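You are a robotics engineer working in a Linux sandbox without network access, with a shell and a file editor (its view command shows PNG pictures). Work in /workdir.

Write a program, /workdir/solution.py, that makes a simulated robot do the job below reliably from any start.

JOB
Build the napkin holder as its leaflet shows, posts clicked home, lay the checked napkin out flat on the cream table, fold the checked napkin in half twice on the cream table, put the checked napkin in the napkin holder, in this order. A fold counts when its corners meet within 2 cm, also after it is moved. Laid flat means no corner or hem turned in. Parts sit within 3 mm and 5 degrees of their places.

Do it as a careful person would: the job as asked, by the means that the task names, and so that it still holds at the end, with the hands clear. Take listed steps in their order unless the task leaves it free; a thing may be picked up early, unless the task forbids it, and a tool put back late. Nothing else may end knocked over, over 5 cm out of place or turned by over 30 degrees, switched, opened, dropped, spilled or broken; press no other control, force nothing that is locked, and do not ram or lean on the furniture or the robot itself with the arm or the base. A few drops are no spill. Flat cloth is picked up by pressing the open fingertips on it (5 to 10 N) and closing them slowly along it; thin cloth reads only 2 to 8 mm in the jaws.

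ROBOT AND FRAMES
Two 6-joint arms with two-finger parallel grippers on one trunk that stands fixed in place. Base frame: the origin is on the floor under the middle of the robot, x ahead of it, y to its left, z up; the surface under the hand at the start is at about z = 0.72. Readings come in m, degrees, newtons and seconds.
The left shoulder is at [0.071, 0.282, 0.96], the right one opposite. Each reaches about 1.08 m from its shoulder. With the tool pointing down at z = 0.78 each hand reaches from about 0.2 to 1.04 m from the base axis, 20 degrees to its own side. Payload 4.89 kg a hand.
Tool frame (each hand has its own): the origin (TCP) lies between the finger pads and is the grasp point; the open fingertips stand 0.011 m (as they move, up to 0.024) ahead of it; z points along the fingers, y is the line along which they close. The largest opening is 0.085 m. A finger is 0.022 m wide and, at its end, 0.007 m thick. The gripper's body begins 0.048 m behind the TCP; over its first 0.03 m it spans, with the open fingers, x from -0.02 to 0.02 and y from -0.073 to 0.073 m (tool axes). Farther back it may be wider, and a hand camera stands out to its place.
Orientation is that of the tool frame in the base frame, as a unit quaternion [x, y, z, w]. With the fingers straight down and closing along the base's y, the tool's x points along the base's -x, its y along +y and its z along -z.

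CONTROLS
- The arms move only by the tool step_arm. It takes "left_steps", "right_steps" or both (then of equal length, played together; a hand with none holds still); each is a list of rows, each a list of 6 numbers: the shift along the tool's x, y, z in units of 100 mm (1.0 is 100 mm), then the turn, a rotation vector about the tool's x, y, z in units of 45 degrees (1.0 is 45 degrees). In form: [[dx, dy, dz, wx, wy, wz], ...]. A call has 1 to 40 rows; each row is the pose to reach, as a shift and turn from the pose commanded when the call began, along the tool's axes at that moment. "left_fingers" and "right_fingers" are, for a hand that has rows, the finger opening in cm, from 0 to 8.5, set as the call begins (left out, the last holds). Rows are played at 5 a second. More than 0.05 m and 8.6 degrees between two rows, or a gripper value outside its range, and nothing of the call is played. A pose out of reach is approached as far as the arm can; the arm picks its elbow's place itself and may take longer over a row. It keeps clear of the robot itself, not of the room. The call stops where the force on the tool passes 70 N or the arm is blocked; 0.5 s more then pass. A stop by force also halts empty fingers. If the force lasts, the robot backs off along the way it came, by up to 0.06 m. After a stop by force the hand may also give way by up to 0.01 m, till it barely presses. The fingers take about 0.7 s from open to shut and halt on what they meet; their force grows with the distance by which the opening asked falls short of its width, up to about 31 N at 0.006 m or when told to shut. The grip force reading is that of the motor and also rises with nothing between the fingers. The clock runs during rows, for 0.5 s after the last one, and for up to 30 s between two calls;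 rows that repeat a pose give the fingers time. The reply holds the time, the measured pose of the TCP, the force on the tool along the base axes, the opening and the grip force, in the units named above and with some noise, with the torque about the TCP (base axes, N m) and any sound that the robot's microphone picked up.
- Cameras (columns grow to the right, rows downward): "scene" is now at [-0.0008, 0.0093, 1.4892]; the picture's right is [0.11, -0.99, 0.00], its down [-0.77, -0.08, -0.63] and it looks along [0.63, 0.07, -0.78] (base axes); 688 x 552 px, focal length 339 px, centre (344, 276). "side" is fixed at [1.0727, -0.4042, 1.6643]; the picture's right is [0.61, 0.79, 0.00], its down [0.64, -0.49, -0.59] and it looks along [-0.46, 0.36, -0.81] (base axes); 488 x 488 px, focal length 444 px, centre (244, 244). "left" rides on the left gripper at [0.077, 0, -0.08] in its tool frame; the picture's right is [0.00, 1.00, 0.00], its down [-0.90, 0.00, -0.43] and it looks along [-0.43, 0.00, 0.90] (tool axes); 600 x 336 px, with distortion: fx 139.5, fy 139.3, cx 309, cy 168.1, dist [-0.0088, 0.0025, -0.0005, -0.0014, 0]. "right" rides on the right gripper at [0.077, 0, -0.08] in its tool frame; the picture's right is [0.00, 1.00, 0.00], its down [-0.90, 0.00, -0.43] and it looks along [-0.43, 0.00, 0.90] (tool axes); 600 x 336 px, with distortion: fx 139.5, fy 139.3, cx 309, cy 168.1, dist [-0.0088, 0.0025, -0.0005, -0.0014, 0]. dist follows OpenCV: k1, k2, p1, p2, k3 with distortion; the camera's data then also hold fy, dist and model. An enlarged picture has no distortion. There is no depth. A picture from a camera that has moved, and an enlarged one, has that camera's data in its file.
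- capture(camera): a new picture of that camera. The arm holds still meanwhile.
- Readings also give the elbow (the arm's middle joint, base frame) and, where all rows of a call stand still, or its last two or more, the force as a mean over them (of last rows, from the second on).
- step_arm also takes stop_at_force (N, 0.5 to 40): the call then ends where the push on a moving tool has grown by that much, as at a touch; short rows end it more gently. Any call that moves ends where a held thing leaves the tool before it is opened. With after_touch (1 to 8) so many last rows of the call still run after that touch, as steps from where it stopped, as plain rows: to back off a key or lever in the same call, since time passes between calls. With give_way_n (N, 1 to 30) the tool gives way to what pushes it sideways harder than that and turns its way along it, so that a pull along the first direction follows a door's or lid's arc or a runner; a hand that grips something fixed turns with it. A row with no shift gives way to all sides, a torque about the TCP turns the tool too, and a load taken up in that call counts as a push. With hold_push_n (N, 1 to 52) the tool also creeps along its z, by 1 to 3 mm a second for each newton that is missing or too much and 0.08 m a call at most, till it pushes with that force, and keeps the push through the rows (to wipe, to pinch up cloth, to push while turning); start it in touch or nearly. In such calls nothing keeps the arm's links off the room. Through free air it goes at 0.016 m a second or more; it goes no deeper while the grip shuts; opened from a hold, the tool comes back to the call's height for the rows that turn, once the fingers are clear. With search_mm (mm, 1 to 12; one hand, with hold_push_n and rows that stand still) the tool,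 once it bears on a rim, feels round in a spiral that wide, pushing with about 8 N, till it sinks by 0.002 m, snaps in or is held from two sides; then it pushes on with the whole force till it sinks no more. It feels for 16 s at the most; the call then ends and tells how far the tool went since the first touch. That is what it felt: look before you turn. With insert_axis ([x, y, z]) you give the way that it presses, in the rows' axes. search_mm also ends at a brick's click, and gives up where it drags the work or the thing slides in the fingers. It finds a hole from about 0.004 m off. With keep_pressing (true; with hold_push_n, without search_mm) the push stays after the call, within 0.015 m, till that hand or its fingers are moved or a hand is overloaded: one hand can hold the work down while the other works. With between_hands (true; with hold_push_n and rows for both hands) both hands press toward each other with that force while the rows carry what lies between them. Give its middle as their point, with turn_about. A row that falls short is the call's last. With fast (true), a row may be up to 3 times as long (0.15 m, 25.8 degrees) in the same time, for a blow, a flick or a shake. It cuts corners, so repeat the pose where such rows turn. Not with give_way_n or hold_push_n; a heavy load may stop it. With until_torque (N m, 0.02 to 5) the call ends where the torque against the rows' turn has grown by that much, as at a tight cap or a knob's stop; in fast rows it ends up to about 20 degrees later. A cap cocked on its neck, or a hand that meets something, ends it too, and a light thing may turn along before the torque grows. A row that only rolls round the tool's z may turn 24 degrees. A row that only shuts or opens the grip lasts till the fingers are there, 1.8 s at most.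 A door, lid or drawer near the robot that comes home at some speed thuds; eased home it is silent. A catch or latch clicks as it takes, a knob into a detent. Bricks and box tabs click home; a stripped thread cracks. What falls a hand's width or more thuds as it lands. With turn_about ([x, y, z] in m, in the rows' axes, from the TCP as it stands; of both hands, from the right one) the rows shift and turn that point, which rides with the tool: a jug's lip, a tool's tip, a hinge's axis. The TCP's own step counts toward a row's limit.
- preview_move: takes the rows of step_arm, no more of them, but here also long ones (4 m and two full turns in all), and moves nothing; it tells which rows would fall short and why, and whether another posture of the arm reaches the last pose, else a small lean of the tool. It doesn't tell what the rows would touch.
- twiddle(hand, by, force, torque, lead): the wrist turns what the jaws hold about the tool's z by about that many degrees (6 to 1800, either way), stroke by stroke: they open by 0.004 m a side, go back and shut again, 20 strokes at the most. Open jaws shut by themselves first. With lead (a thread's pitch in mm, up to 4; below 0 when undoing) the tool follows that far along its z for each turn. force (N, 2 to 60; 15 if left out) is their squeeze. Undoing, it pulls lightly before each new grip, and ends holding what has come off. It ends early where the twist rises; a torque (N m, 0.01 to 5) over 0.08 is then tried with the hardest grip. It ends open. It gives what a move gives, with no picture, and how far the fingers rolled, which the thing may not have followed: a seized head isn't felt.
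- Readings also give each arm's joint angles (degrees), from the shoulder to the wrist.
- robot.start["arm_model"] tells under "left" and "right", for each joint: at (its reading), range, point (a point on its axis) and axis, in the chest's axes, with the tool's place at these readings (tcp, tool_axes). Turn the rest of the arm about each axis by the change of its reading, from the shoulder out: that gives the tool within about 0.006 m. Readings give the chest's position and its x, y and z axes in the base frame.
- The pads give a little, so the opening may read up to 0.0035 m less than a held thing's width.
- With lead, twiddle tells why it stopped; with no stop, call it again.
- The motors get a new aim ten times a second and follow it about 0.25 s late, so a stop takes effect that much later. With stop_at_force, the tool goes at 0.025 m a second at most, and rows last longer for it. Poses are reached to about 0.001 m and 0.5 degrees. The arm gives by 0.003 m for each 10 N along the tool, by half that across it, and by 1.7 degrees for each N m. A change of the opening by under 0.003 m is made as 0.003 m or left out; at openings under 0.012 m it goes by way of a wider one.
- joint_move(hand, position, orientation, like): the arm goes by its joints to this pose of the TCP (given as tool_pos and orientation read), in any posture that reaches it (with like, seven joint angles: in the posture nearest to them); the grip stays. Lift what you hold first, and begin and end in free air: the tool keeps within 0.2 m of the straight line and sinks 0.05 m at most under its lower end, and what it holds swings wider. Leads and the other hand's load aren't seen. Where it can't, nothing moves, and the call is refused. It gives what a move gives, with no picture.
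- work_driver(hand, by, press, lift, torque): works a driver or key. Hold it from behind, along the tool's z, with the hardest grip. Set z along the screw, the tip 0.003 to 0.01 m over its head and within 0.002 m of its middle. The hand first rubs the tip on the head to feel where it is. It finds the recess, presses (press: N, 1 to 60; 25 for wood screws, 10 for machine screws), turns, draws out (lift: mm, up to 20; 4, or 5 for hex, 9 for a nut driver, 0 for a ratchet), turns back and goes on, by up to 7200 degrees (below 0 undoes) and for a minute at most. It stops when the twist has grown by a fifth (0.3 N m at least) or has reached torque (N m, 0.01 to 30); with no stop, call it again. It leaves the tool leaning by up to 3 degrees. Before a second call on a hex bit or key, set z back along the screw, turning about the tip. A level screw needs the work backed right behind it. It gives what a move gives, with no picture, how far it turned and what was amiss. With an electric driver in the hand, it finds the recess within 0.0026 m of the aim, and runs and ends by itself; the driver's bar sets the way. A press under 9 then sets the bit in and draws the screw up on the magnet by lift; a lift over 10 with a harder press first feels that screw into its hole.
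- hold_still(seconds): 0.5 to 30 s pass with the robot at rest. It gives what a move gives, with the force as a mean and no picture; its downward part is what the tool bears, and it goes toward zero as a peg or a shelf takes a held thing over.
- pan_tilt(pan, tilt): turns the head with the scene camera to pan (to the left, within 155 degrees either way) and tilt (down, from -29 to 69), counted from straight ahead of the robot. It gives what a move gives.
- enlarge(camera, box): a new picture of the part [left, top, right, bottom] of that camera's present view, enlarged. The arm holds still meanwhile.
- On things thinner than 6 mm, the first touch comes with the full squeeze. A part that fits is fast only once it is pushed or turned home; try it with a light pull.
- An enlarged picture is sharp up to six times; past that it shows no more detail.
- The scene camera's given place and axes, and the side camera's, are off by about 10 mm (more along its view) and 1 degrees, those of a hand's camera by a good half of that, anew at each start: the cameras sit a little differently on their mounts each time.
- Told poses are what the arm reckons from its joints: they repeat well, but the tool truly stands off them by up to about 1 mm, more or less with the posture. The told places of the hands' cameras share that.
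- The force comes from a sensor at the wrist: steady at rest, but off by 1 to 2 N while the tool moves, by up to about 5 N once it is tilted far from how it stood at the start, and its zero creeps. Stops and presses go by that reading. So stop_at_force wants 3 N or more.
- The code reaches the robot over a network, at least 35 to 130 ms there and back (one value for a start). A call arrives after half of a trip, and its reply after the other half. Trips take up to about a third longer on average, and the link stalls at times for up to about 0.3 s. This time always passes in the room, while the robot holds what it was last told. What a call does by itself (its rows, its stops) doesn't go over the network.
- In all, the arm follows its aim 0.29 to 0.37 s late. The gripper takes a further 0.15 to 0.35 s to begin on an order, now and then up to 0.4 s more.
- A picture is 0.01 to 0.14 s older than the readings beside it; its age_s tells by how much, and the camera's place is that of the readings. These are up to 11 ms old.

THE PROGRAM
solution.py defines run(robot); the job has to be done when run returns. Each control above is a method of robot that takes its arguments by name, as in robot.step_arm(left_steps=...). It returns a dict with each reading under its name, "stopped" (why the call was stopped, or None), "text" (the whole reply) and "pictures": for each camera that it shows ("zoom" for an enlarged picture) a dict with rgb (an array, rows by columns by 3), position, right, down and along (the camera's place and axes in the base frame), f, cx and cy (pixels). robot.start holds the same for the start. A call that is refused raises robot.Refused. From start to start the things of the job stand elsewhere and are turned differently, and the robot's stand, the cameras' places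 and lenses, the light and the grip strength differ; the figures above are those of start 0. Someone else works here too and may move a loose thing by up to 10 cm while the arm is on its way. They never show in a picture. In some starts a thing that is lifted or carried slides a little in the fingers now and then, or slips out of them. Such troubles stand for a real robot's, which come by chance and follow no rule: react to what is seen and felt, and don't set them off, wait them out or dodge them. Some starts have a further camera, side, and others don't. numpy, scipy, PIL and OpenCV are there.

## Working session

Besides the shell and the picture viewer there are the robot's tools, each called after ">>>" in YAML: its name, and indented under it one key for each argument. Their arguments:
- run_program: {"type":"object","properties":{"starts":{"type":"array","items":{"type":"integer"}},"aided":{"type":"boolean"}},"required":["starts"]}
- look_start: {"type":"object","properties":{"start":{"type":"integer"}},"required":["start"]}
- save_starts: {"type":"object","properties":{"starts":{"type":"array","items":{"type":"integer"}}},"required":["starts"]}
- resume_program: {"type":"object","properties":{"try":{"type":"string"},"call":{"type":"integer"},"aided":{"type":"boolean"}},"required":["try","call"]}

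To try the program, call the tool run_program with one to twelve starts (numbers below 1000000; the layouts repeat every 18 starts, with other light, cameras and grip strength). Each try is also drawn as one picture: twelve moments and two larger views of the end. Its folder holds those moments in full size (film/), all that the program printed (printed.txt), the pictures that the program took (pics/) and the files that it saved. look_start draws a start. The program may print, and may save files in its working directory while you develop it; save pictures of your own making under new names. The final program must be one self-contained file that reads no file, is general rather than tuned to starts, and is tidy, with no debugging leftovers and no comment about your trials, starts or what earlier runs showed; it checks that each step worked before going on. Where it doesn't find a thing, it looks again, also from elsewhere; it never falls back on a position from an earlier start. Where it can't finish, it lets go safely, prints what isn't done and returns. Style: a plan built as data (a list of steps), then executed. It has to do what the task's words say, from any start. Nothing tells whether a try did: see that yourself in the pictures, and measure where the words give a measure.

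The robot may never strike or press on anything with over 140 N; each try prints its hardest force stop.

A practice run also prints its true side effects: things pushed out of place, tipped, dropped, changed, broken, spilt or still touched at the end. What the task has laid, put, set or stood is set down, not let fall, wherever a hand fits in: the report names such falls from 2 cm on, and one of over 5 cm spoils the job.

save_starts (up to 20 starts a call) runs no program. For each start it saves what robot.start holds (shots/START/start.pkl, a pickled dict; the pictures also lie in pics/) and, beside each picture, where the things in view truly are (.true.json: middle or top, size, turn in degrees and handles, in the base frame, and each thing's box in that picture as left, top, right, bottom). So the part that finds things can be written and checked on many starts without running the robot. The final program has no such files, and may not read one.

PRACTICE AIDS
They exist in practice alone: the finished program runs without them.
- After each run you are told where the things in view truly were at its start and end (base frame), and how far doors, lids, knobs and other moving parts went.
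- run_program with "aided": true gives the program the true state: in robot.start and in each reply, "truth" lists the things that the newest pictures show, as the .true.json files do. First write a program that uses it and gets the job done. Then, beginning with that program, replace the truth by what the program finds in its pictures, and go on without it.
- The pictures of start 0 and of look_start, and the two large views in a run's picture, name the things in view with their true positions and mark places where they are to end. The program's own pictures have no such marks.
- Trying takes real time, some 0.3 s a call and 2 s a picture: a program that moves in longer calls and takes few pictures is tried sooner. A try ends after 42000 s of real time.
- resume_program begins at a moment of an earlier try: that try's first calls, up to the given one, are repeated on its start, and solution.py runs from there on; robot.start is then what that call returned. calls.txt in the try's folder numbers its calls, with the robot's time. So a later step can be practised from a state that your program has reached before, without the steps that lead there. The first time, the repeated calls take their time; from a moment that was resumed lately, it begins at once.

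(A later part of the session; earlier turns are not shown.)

View /workdir/tmp/hc.png

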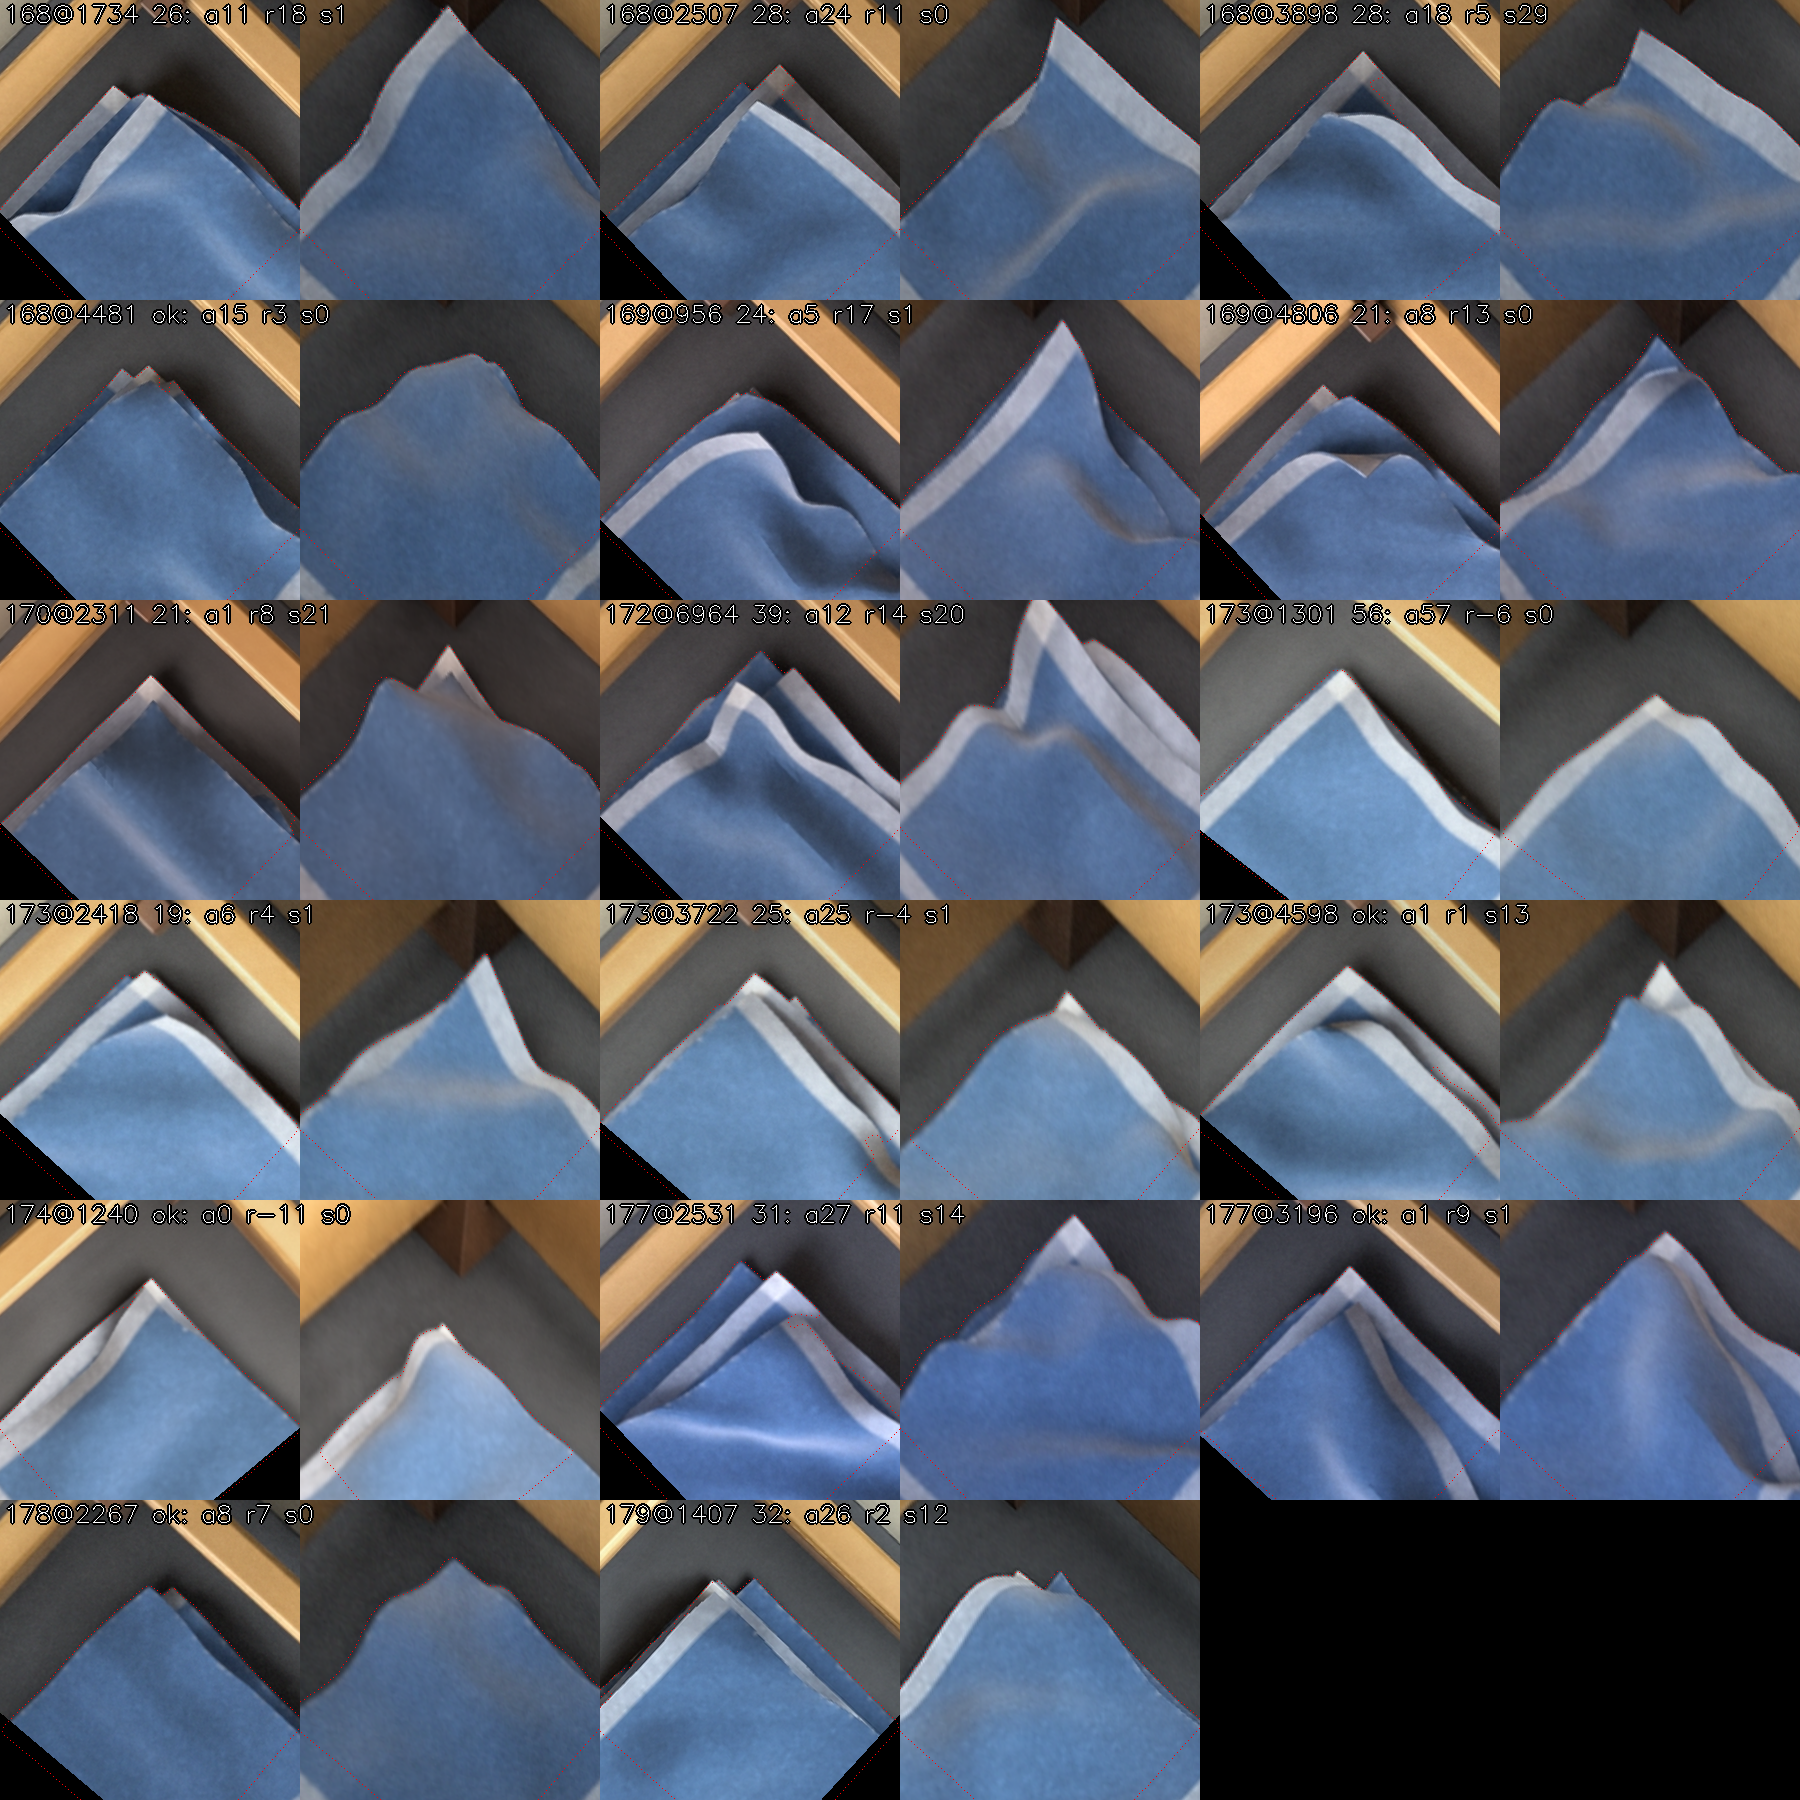

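```bash
cd /workdir; grep -l -i -E "def (smooth_corner|pat|stroke_corner|press_corner|flatten|smooth_tip|tamp|comb)" runs/*/solution.py | sed 's/_start.*//' | sort -u | tr '\n' ' '; for r in 070 074 078 082 086 090; do echo; echo $r; f=$(ls -d runs/${r}_* | head -1); diff <(grep -o "^def [a-z_]*" solution.py | sort) <(grep -o "^def [a-z_]*" $f/solution.py | sort) | grep '^>' | cut -c7- | tr '\n' ' '; done; sed -n '/^def fingers_shape/,/^def /p;/^def tip_reach/,/^def /p;/^def touching/,/^def /p' src/find.py src/bench.py src/fit.py; sed -n '/    def room/,/    def /p;/    def blocks/,/    def /p' src/bench.py; sed -n 1,75p src/bench.py
```

```text
runs/077 runs/078 runs/079 runs/080 runs/081 runs/082 runs/083 runs/084 runs/085 runs/086 runs/087 runs/088 runs/089 runs/090 
070
_logged _px _safe best_stowing dbg dbg_again dbg_cap dbg_cloth dbg_even dbg_hands dbg_hang dbg_map dbg_parallax dbg_plan dbg_round edge_pinches last_fold note old_napkin peek quartered queued revive snap stowed truth variant 
074
_logged _px _safe best_stowing dbg dbg_again dbg_cap dbg_cloth dbg_even dbg_hands dbg_hang dbg_map dbg_parallax dbg_plan dbg_round last_fold note old_napkin peek pleat_grips quartered queued revive snap stowed truth variant 
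078
_logged _px _safe check_corners corner_cloth corners_now dbg dbg_again dbg_cap dbg_cloth dbg_corner dbg_even dbg_hands dbg_hang dbg_map dbg_parallax dbg_plan dbg_result dbg_round go_to_first note old_napkin peek pinch_halves press_corner queued revive snap truth variant 
082
_logged _px _safe check_corners corner_cloth corners_now dbg dbg_again dbg_cap dbg_cloth dbg_corner dbg_even dbg_hands dbg_hang dbg_map dbg_parallax dbg_plan dbg_result dbg_round go_to_first note old_napkin peek pinch_halves press_corner queued revive snap truth variant 
086
_logged _px _safe check_corners corner_cloth corners_now dbg dbg_again dbg_cap dbg_cloth dbg_corner dbg_even dbg_hands dbg_hang dbg_map dbg_parallax dbg_plan dbg_result dbg_round go_to_first note old_napkin peek pinch_halves press_corner queued revive snap truth variant 
090
_logged _px _safe check_corners corner_cloth dbg dbg_again dbg_cap dbg_cloth dbg_corner dbg_even dbg_hands dbg_hang dbg_map dbg_parallax dbg_plan dbg_result dbg_round go_to_first note old_napkin peek pinch_halves press_corner queued revive snap truth variant def touching(point, axes, opening=0.0):
    """The tool pose whose fingertips stand over the point, with their lowest edge at its height."""
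    drop = 0.011 * abs(axes[2, 0]) + (opening / 2 + 0.007) * abs(axes[2, 1])
    return pose(point + UP * drop - axes[:, 2] * tip_reach(opening), axes)


def area(middle, half, height=0.05):
def tip_reach(opening):
    """How far the fingertips stand ahead of the TCP."""
    return float(np.interp(opening, (0.02, 0.035, 0.045, 0.06, 0.07, 0.085), (TIP, 0.0235, 0.022, 0.019, 0.016, 0.011)))


@functools.cache
def fingers_shape(opening):
def fingers_shape(opening):
    tip, boxes = tip_reach(opening), [(0, 0, -0.08, 0.022, 0.075, 0.035)]
    for side in (-1, 1):
        boxes += [(0, side * (opening / 2 + 0.0035), tip - 0.019, 0.012, 0.0045, 0.02),
                  (0, side * (opening / 2 + 0.01), tip - 0.035, 0.012, 0.006, 0.024),
                  (0, side * (opening / 2 + 0.02), tip - 0.058, 0.02, 0.022, 0.016)]
    return Shape(boxes)
    def blocks(self, skip=None):
        """All that the hands have to miss: the fixtures and the things."""
        blocks = self.fixtures()
        blocks += [block_of(SLAB if shape is PLATE else shape, frame) for shape, frame in self.things(skip)]
        if self.holder is not None:
            blocks += [(self.holder @ pose(peg), vec(0.004, 0.004, 0.009)) for peg in PEGS]
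        return blocks + ([] if self.heap is None else [self.heap])

    def carries(self, hand):
    def room(self, hand, tool, opening, blocks, loaded=False):
        """The least distance of hand and wrist from the blocks; below 0 also where the arm can't take the pose."""
        arm = self.rig.arms[hand]
        if arm.margin(tool) < 4:
            return -1.0
        balls = hand_balls(round(opening, 3)).copy()
        if loaded and self.carries(hand):
            balls = np.r_[balls, np.insert(apply(self.load.frame, self.load.shape.hull), 3, 0.009, axis=1)]
        balls[:, :3] = apply(tool, balls[:, :3])
        other_arm = block(arm.root * (1, -1, 1) + (0.09, 0, 0.24), (0.13, 0.14, 0.35))
        return room_around(np.r_[balls, np.c_[arm.solve(tool)[1][2:], np.full(3, 0.075)]], blocks + [other_arm])

    def passable(self, hand, stops, blocks):


# ---------------------------------------------------------------- the work place and the ways through it

def block(middle, half, axes=None):
    return pose(middle, axes), np.asarray(half, float)


def block_of(shape, frame):
    return frame @ pose(shape.middle), shape.half


def room_around(balls, blocks):
    """The least distance between balls, rows of (middle, radius), and blocks."""
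    frames, halves = np.array([b[0] for b in blocks]), np.array([b[1] for b in blocks])
    beyond = np.abs((balls[:, :3] - frames[:, None, :3, 3]) @ frames[:, :3, :3]) - halves[:, None]
    return float((np.linalg.norm(np.maximum(beyond, 0), axis=2) + np.minimum(beyond.max(2), 0) - balls[:, 3]).min())


@functools.cache
def hand_balls(opening):
    """Balls that fill the hand and its camera; the larger ones are oversized to keep them farther off."""
    tip, y = tip_reach(opening), opening / 2
    half = [(x, y + 0.0035, tip - z, 0.0035) for x in (-0.008, 0, 0.008) for z in (0.003, 0.011)]
    half += [(x, y + 0.007, tip - z, 0.007) for x in (-0.004, 0.004) for z in (0.021, 0.033)]
    half += [(0, y + 0.016, tip - 0.052, 0.016), (0, 0.045 + opening / 8, -0.064, 0.024), (0, 0.015, -0.068, 0.024)]
    middle = [(0, 0, -0.105, 0.048), (0, 0, -0.15, 0.052), (0, 0, -0.2, 0.055), (0.083, 0, -0.09, 0.027)]
    return np.array(half + [(x, -y, z, r) for x, y, z, r in half] + middle)


class Part:
    def __init__(self, shape, frame):
        self.shape, self.frame = shape, frame

    @property
    def place(self):
        return self.frame[:3, 3]


class Load:
    """A part in a hand: `frame` is its frame in the tool's, `origin` where it was taken from."""

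    def __init__(self, part, hand, grip, place):
        self.shape, self.origin, self.hand, self.grip = part.shape, part.frame, hand, grip
        self.frame = pose(place * (1, 0, 1), grip.frame[:3, :3].T)

    def tool(self, frame):
        """The tool pose that puts the part in that frame."""
        return frame @ np.linalg.inv(self.frame)


class Bench:
    """What is known of the table and the things on it; moves the hands past them."""

    def __init__(self, robot):
        self.rig = Rig(robot)
        self.eyes = {hand: Eye(self.rig, hand) for hand in HANDS}
        self.holder = self.table = self.heap = self.load = None
        self.back, self.back_end = 2.0, 2.0
        self.spot = self.berth = self.napkin = self.seen = self.trail = self.onward = None
        self.hems, self.pinches, self.rounds, self.missed = [], [], [], []
        self.turns, self.nearly, self.flipped = 0, 0, False
        self.fitted, self.loose, self.clicked = {}, [], set()
        self.began = time.time()

    def time_left(self):
        """The seconds till the work is given up, so that the hands can still let go before the try is ended."""
        return PATIENCE - (time.time() - self.began)

    def report(self, subject, outcome):
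        print(f"{self.rig.state['t']:.0f} s, {subject}: {outcome}")

    def things(self, skip=None):
        """The plate and the parts, as (shape, frame)."""
        if self.holder is None:
```

```bash
cd /workdir; sed -n '/^def press_corner/,/^def /p;/^def check_corners/,/^def /p' runs/077_start144/solution.py; for d in runs/077*; do grep -h -E "corner|RESULT|result" $d/log.txt | cut -c1-130 | sed "s/^/${d: -3} /" | head -14; done | head -90
```

```text
def press_corner(bench, tip, out):
    """Lay a corner that stands up over outward and press it down."""
    point = at_height(tip - out * 0.014, PLATE_TOP + 0.005)
    hand, tool = go_to_first(bench, ((hand, touching(point, leaning(-out, lean) @ facing(heading(out) + side)))
                                     for lean, side, hand in itertools.product((0, 15, -15), (0, 180, 90, -90), HANDS[::-1])), 0.004, 0.003)
    bench.take_over(hand)
    bench.travel(hand, shifted(tool, UP * 0.1 - out * 0.03), fingers=0.004)
    press_on(bench, raised({hand: tool}, -0.003), PUSH, out * 0.03)
    bench.rig.stay(hand, 10)
    bench.rig.nudge(hand, UP * 0.1, speed=0.08)


def check_corners(bench):
def check_corners(bench):
    """Make sure that the napkin lies in the holder with its four corners together."""
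    napkin, out = see_napkin(bench), unit(sum(bench.hems))
    if not napkin.measures(SIDE / 2, SIDE / 2) or not on_holder(bench, napkin.rim, -0.015).all():
        raise Spoilt("the napkin does not lie neatly in the holder")
    tip = napkin.tip(out).place
    for pressed in (False, True):
        view = look_down(bench, tip, 0.3, 0.06)
        dbg_corner(view)
        cloth = corner_cloth(view, tip)
        across = stagger(cloth, out)
        height = rise(bench, cloth, tip, out)
        dbg_result(bench, across, height)
        if across > 0.017:
            raise Spoilt("the napkin's corners do not meet")
        if pressed or height < 0.006:
            break
        press_corner(bench, tip, out)
    dbg_again()

import os, time, pickle
np.set_printoptions(precision=4, suppress=True, linewidth=150)
START = int(os.getcwd().split('start')[-1].split('_')[0]) if 'start' in os.getcwd() else -1
T0 = time.time()
_call = Rig.call
def _logged(self, name, **k):
144    >> STEP check that its corners meet 3202
144    >> RESULT 106 across 6 rise 7 true 12 xy 12 z [1, 2, 5, 0]
144    >> RESULT 108 across 8 rise 7 true 13 xy 13 z [2, 2, 5, 0]
145    >> STEP check that its corners meet 2384
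146    >> STEP check that its corners meet 4227
146    >> RESULT 120 across 1 rise 10 true 15 xy 15 z [9, 9, 0, 0]
146    >> RESULT 122 across 7 rise 9 true 16 xy 15 z [8, 8, 0, 0]
147    >> STEP check that its corners meet 2605
148    >> STEP check that its corners meet 3873
148    >> RESULT 102 across 4 rise 15 true 27 xy 25 z [0, 0, 13, 2]
148    >> RESULT 104 across 2 rise 12 true 25 xy 24 z [0, 0, 10, 2]
149    >> STEP check that its corners meet 2278
149    >> RESULT 93 across 16 rise 2 true 21 xy 21 z [0, 2, 3, 0]
149    >> STEP check that its corners meet 4585
149    >> RESULT 114 across 18 rise 10 true 22 xy 21 z [8, 0, 2, 0]
149    >> TROUBLE the napkin's corners do not meet
150    >> STEP check that its corners meet 2318
150    >> RESULT 87 across 47 rise 9 true 46 xy 46 z [10, 0, 7, 1]
150    >> TROUBLE the napkin's corners do not meet
151    >> STEP check that its corners meet 3729
151    >> RESULT 99 across 1 rise 5 true 9 xy 9 z [1, 1, 4, 0]
152    >> STEP check that its corners meet 2327
152    >> RESULT 81 across 18 rise 4 true 19 xy 19 z [0, 0, 1, 3]
152    >> TROUBLE the napkin's corners do not meet
152    >> STEP check that its corners meet 4365
153    >> STEP check that its corners meet 2263
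153    >> RESULT 87 across 12 rise 5 true 12 xy 11 z [5, 5, 0, 1]
153    >> STEP check that its corners meet 4234
153    >> RESULT 106 across 10 rise 10 true 17 xy 16 z [7, 8, 0, 2]
153    >> RESULT 108 across 9 rise 8 true 19 xy 18 z [4, 6, 0, 1]
154    >> STEP check that its corners meet 2404
155    >> STEP check that its corners meet 2607
155    >> RESULT 90 across 2 rise 6 true 11 xy 9 z [0, 2, 3, 5]
155    >> STEP check that its corners meet 4212
```

```bash
cd /workdir; grep -h -B3 -A2 -i -E "70 N|force on the tool|passed|[0-9]+ N" runs/060_start81/log.txt runs/063_start99/log.txt runs/064_start115/log.txt | grep -v -i "grown" | cut -c1-330 | grep -B3 -A2 -E "([0-9]{2,3}) N" | head -60; sed -n '/^def _logged/,/^def /p' src/dev.py; sed -n 100,120p src/core.py
```

```text
#459 t=846.9 real=1895 step_arm {'left_steps': 4, 'right_steps': 4} | l [0.2891, 0.1897, 0.7665] F[0.7, -0.2, -0.6] o=0.0503 g=0.1 | r [0.2884, -0.0629, 0.7657] F[-0.6, 0.0, 0.3] o=0.0499 g=0.1 
#460 t=848.6 real=1899 step_arm {'stop_at_force': 6, 'left_steps': 5, 'right_steps': 5} | l [0.2891, 0.1903, 0.7425] F[0.4, -0.1, -0.8] o=0.0503 g=0.1 | r [0.2875, -0.0631, 0.7431] F[-0.3, 0.1, 0.4] o=0.0499 g=0.0 
#461 t=850.1 real=1904 step_arm {'hold_push_n': 4.5, 'left_steps': 4, 'right_steps': 4} | l [0.289, 0.1903, 0.741] F[-0.6, 0.9, 5.6] o=0.0507 g=0.4 | r [0.2877, -0.0625, 0.7414] F[-0.9, -0.5, 5.5] o=0.0503 g=0.8 
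#462 t=851.6 real=1910 step_arm {'hold_push_n': 4.5, 'left_steps': 5, 'left_fingers': 0.8, 'right_steps': 5, 'right_fingers': 0.8} | l [0.2885, 0.1907, 0.7455] F[-1.8, 2.0, 0.7] o=0.0039 g=1.4 | r [0.288, -0.0617, 0.7451] F[-0.4, -0.4, 1.7] o=0.0059 g=0.0 stops so far: 1, the hardest at 147 N / stopped in row 1 (left hand): the 
#463 t=852.5 real=1915 step_arm {'left_steps': 5, 'left_fingers': 0.0, 'right_steps': 5, 'right_fingers': 0.0} | l [0.2888, 0.1904, 0.7443] F[4.4, -2.3, 4.1] o=0.0023 g=26.9 | r [0.2879, -0.0617, 0.7454] F[-0.9, 0.5, 0.8] o=0.0023 g=26.7 stops so far: 2, the hardest at 147 N / stopped in row 1 (left hand): the force on the tool 
   >> pinch [(0.0023, 26.9), (0.0023, 26.7)]
#464 t=854.2 real=1925 step_arm {'hold_push_n': 6, 'right_steps': 5} | r [0.288, -0.0616, 0.745] F[-0.4, 0.5, 0.6] o=0.0023 g=26.7 stops so far: 2, the hardest at 147 N
#465 t=858.4 real=1947 step_arm {'hold_push_n': 6, 'right_steps': 9, 'right_fingers': 7.000000000000001} | r [0.2834, -0.0572, 0.7359] F[0.5, 0.3, 5.6] o=0.0714 g=2.0 stops so far: 2, the hardest at 147 N
#466 t=860.0 real=1955 step_arm {'right_steps': 5} | r [0.2831, -0.0591, 0.8338] F[-0.4, 0.2, 0.1] o=0.071 g=0.1 stops so far: 2, the hardest at 147 N
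#467 t=861.7 real=1963 step_arm {'right_steps': 3, 'right_fingers': 5.0} | r [0.283, -0.0593, 0.8337] F[-0.5, 0.5, 0.2] o=0.0495 g=0.0 stops so far: 2, the hardest at 147 N
#468 t=863.0 real=1970 step_arm {'right_steps': 3} | r [0.2879, -0.0634, 0.766] F[-0.6, 0.6, 0.1] o=0.0495 g=0.2 stops so far: 2, the hardest at 147 N
#469 t=864.6 real=1979 step_arm {'stop_at_force': 6, 'right_steps': 5} | r [0.2883, -0.0633, 0.7432] F[-0.5, 0.0, 0.4] o=0.0495 g=0.1 stops so far: 2, the hardest at 147 N
#470 t=866.1 real=1987 step_arm {'hold_push_n': 2.5, 'right_steps': 4} | r [0.2879, -0.0633, 0.7408] F[-0.6, 0.0, 3.0] o=0.0495 g=0.0 stops so far: 2, the hardest at 147 N
#471 t=869.2 real=2003 step_arm {'hold_push_n': 2.5, 'right_steps': 5, 'right_fingers': 0.8} | r [0.288, -0.0631, 0.7445] F[-1.1, -0.7, 3.2] o=0.0066 g=0.3 stops so far: 2, the hardest at 147 N
#472 t=870.8 real=2013 step_arm {'right_steps': 5, 'right_fingers': 0.0} | r [0.2878, -0.0632, 0.7454] F[-0.8, 0.6, 0.2] o=0.0023 g=23.8 stops so far: 2, the hardest at 147 N
   >> pinch [(0.0023, 23.8)]
#473 t=872.5 real=2026 step_arm {'hold_push_n': 6, 'right_steps': 5} | r [0.2882, -0.063, 0.7444] F[-1.6, -1.1, 5.7] o=0.0023 g=24.6 stops so far: 2, the hardest at 147 N
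#474 t=874.6 real=2037 step_arm {'hold_push_n': 6, 'right_steps': 7, 'right_fingers': 7.000000000000001} | r [0.2844, -0.0595, 0.7385] F[-0.4, 0.0, -0.1] o=0.0706 g=0.0 stops so far: 2, the hardest at 147 N
#475 t=876.2 real=2046 step_arm {'right_steps': 5} | r [0.2839, -0.0599, 0.8383] F[-0.2, 0.2, -0.1] o=0.0706 g=0.0 stops so far: 2, the hardest at 147 N
#476 t=877.9 real=2055 step_arm {'right_steps': 3, 'right_fingers': 5.0} | r [0.2838, -0.0597, 0.8384] F[-0.4, 0.0, -0.1] o=0.0503 g=0.1 stops so far: 2, the hardest at 147 N
#477 t=879.4 real=2062 step_arm {'right_steps': 4} | r [0.2883, -0.0636, 0.766] F[-0.4, 0.2, 0.1] o=0.0503 g=0.0 stops so far: 2, the hardest at 147 N
#478 t=881.0 real=2070 step_arm {'stop_at_force': 6, 'right_steps': 5} | r [0.2881, -0.063, 0.7427] F[-0.3, 0.1, -0.1] o=0.0503 g=0.0 stops so far: 2, the hardest at 147 N
#479 t=882.5 real=2079 step_arm {'hold_push_n': 2, 'right_steps': 4} | r [0.288, -0.0629, 0.7411] F[-0.4, 0.3, 0.3] o=0.0503 g=0.1 stops so far: 2, the hardest at 147 N
#480 t=884.7 real=2092 step_arm {'hold_push_n': 2, 'right_steps': 5, 'right_fingers': 0.8} | r [0.2879, -0.0629, 0.7443] F[-1.0, -0.1, 3.3] o=0.0055 g=0.1 stops so far: 2, the hardest at 147 N
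#481 t=886.4 real=2101 step_arm {'right_steps': 5, 'right_fingers': 0.0} | r [0.2879, -0.0628, 0.7444] F[-0.1, 0.6, 0.2] o=0.0023 g=27.3 stops so far: 2, the hardest at 147 N
   >> pinch [(0.0023, 27.3)]
#482 t=891.2 real=2132 step_arm {'left_steps': 20, 'right_steps': 20} | l [0.3159, 0.3243, 1.1189] F[0.2, -0.2, -1.5] o=0.0023 g=27.1 | r [0.5519, 0.3195, 1.1205] F[-1.0, 0.7, 0.2] o=0.0023 g=26.7 stops so far: 2, the hardest at 147 N
#483 t=892.7 real=2141 step_arm {'stop_at_force': 3, 'left_steps': 6, 'right_steps': 6} | l [0.3066, 0.3249, 1.1188] F[2.0, 0.3, -1.1] o=0.0023 g=26.4 | r [0.561, 0.3196, 1.12] F[-2.9, 0.4, 0.7] o=0.0023 g=26.2 stops so far: 2, the hardest at 147 N / stopped in row 4 (left hand): the force on the tool changed by as much as was a
   >> span 0.24 0.259
#484 t=892.7 real=2141 enlarge {'camera': 'side', 'box': [167, 124, 453, 410]} 
#485 t=892.7 real=2142 enlarge {'camera': 'scene', 'box': [116, 134, 408, 369]} 
#486 t=897.7 real=2173 step_arm {'left_steps': 21, 'right_steps': 21} | l [0.3095, -0.0728, 0.7508] F[0.3, 0.4, -0.8] o=0.0023 g=26.6 | r [0.561, -0.0693, 0.7511] F[-0.7, 0.8, -0.1] o=0.0023 g=26.9 stops so far: 2, the hardest at 147 N
#487 t=897.7 real=2174 enlarge {'camera': 'left', 'box': [195, 90, 425, 280]} 
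   >> laid o 0.0023 [[569, -76, 14], [555, 168, 9], [583, -86, 33], [288, -95, 16]] d [244, 257, 296, 282, 26, 375] tool [[30, -7, 15]]
#488 t=897.7 real=2174 enlarge {'camera': 'right', 'box': [195, 90, 425, 280]} 
   >> laid o 0.0023 [[569, -76, 14], [555, 168, 9], [583, -86, 33], [288, -95, 16]] d [244, 257, 296, 282, 26, 375] tool [[10, 0, 17], [28, -1, -2]]
#489 t=899.5 real=2187 step_arm {'hold_push_n': 6, 'left_steps': 5, 'right_steps': 5} | l [0.3095, -0.0725, 0.7446] F[-0.4, 1.7, 7.5] o=0.0023 g=27.1 | r [0.5611, -0.0691, 0.7451] F[-1.5, -0.8, 8.0] o=0.0023 g=26.9 stops so far: 2, the hardest at 147 N
#490 t=903.1 real=2203 step_arm {'hold_push_n': 6, 'left_steps': 12, 'left_fingers': 7.000000000000001, 'right_steps': 12, 'right_fingers': 7.000000000000001} | l [0.3219, -0.091, 0.7374] F[-0.4, 0.3, 10.4] o=0.0683 g=7.2 | r [0.5537, -0.0779, 0.736] F[-1.3, 0.2, 7.0] o=0.071 g=0.9 stops so far: 2, the hardest at 147 N
#491 t=904.8 real=2207 step_arm {'left_steps': 5, 'right_steps': 5} | l [0.3205, -0.0897, 0.8346] F[0.1, -0.4, -1.5] o=0.0698 g=0.1 | r [0.553, -0.0783, 0.8328] F[-0.8, 0.3, -0.3] o=0.0698 g=0.0 stops so far: 2, the hardest at 147 N
#492 t=906.5 real=2208 step_arm {'left_steps': 5, 'right_steps': 5} | l [0.2934, 0.0436, 0.8341] F[0.2, -0.3, -0.8] o=0.0698 g=0.1 | r [0.5037, -0.1925, 0.8327] F[-0.1, 0.1, -0.3] o=0.0698 g=0.0 stops so far: 2, the hardest at 147 N
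#493 t=911.3 real=2212 step_arm {'right_steps': 20} | r [0.33, -0.7503, 1.081] F[0.6, 0.1, 0.1] o=0.0698 g=0.0 stops so far: 2, the hardest at 147 N
#494 t=913.4 real=2213 step_arm {'left_steps': 7, 'left_fingers': 8.5} | l [0.4792, 0.0719, 1.0986] F[0.0, -0.1, -1.0] o=0.085 g=0.1 stops so far: 2, the hardest at 147 N
#495 t=913.4 real=2214 enlarge {'camera': 'left', 'box': [196, 0, 416, 185]} 
   >> cloth 69 #495 a=0.422 box=0.317x0.284 open=0.42 top=0.75  d=[254, 259, 297, 277, 28, 376] z=[8, 9, 29, 6]
   >> round [('l', [0.565, 0.167], 63, 0)]
   >> plan cone -0.55 -0.77   None bite 0.05 spin 27 way 90 run 0.09 [0.4751 0.2103]
#496 t=916.0 real=2216 step_arm {'left_steps': 8, 'left_fingers': 5.0} | l [0.5666, 0.166, 0.8418] F[0.5, -0.1, -0.4] o=0.0499 g=0.1 stops so far: 2, the hardest at 147 N
#497 t=917.5 real=2217 step_arm {'left_steps': 4} | l [0.5649, 0.1677, 0.7656] F[0.4, -0.2, -1.1] o=0.0499 g=0.0 stops so far: 2, the hardest at 147 N
#498 t=919.2 real=2221 step_arm {'stop_at_force': 6, 'left_steps': 5} | l [0.5651, 0.1677, 0.7435] F[0.2, 0.0, -0.4] o=0.0499 g=0.2 stops so far: 2, the hardest at 147 N
#499 t=920.6 real=2227 step_arm {'hold_push_n': 6, 'left_steps': 4} | l [0.565, 0.1676, 0.7419] F[0.1, 0.6, 4.7] o=0.0507 g=1.8 stops so far: 2, the hardest at 147 N
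#500 t=923.1 real=2238 step_arm {'hold_push_n': 6, 'left_steps': 5, 'left_fingers': 0.8} | l [0.5649, 0.1674, 0.7458] F[-1.1, 1.0, 6.3] o=0.0082 g=1.6 stops so far: 2, the hardest at 147 N
#501 t=924.8 real=2247 step_arm {'left_steps': 5, 'left_fingers': 0.0} | l [0.5648, 0.1674, 0.7459] F[0.3, 0.3, -0.9] o=0.0023 g=16.9 stops so far: 2, the hardest at 147 N
   >> pinch [(0.0023, 16.9)]
#502 t=929.2 real=2269 step_arm {'left_steps': 19} | l [0.4756, -0.1068, 1.2384] F[0.5, 0.1, -0.9] o=0.0023 g=16.5 stops so far: 2, the hardest at 147 N
#503 t=935.1 real=2301 step_arm {'left_steps': 26} | l [0.4737, 0.4086, 0.7499] F[0.9, -0.4, -0.5] o=0.0023 g=16.5 stops so far: 2, the hardest at 147 N
#504 t=936.8 real=2310 step_arm {'hold_push_n': 6, 'left_steps': 5} | l [0.4741, 0.4087, 0.7446] F[-1.5, -0.1, 8.0] o=0.0023 g=16.5 stops so far: 2, the hardest at 147 N
#505 t=938.8 real=2318 step_arm {'hold_push_n': 6, 'left_steps': 3, 'left_fingers': 7.000000000000001} | l [0.4731, 0.4083, 0.7372] F[0.3, -0.1, -0.7] o=0.0698 g=0.1 stops so far: 2, the hardest at 147 N
#506 t=940.5 real=2321 step_arm {'left_steps': 5} | l [0.4733, 0.4089, 0.8378] F[1.0, -0.1, -1.3] o=0.0698 g=0.0 stops so far: 2, the hardest at 147 N
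#507 t=943.4 real=2323 step_arm {'left_steps': 11, 'left_fingers': 8.5} | l [0.5203, 0.2112, 1.0984] F[0.4, -0.4, -1.2] o=0.0846 g=0.1 stops so far: 2, the hardest at 147 N
#508 t=943.4 real=2323 enlarge {'camera': 'left', 'box': [195, 0, 417, 184]} 
def _logged(self, name, **k):
    r = _call(self, name, **k)
    self.n = getattr(self, 'n', 0) + 1
    extra = [l for l in r['text'].split('\n') if not l.startswith(('t:', 'left_', 'right_', 'chest', 'head', 'left j', 'right j')) and 'times; it has' not in l]
    with open('log.txt', 'a') as f:
        f.write(f"#{self.n} t={self.state['t']} real={time.time()-T0:.0f} {name} " + str({a: (len(b) if a.endswith('_steps') else b) for a, b in k.items()}) + ''.join(
            f" | {h[0]} {self.state[h+'_tool_pos']} F{self.state[h+'_ft_force']} o={self.state[h+'_opening']} g={self.state[h+'_gripper_force']}" for h in HANDS if h + '_steps' in k) + ' ' + ' / '.join(extra) + '\n')
    return r
Rig.call = _logged
def note(*a):
# ---------------------------------------------------------------- the arms

class Arm:
    """Closed-form inverse kinematics of one arm, elbow up, from the robot's own arm model."""

    def __init__(self, name, start):
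        model = start["arm_model"][name]
        points = np.array(model["point"]) + start["chest position"]
        across = unit(model["axis"][1])
        flat = [p - across * (p @ across) for p in points]
        self.mirror = vec(1, -1 if name == "left" else 1, 1)
        self.root = points[0]
        self.upper, self.fore = norm(flat[3] - flat[1]), norm(flat[4] - flat[3])
        self.side = abs((points[5] - points[0]) @ across)
        self.wrist = abs((points[6] - points[5]) @ unit(model["axis"][5]))
        self.hand = abs((np.array(model["tcp"]) - model["point"][5]) @ unit(model["axis"][6]))
        self.limits = np.delete(np.array(model["range"]), 2, 0)

    def solve(self, frame):
        """Joint angles and the places of shoulder, elbow, forearm's end and two wrist joints."""
        x, z = frame[:3, 0] * self.mirror, frame[:3, 2] * self.mirror
```

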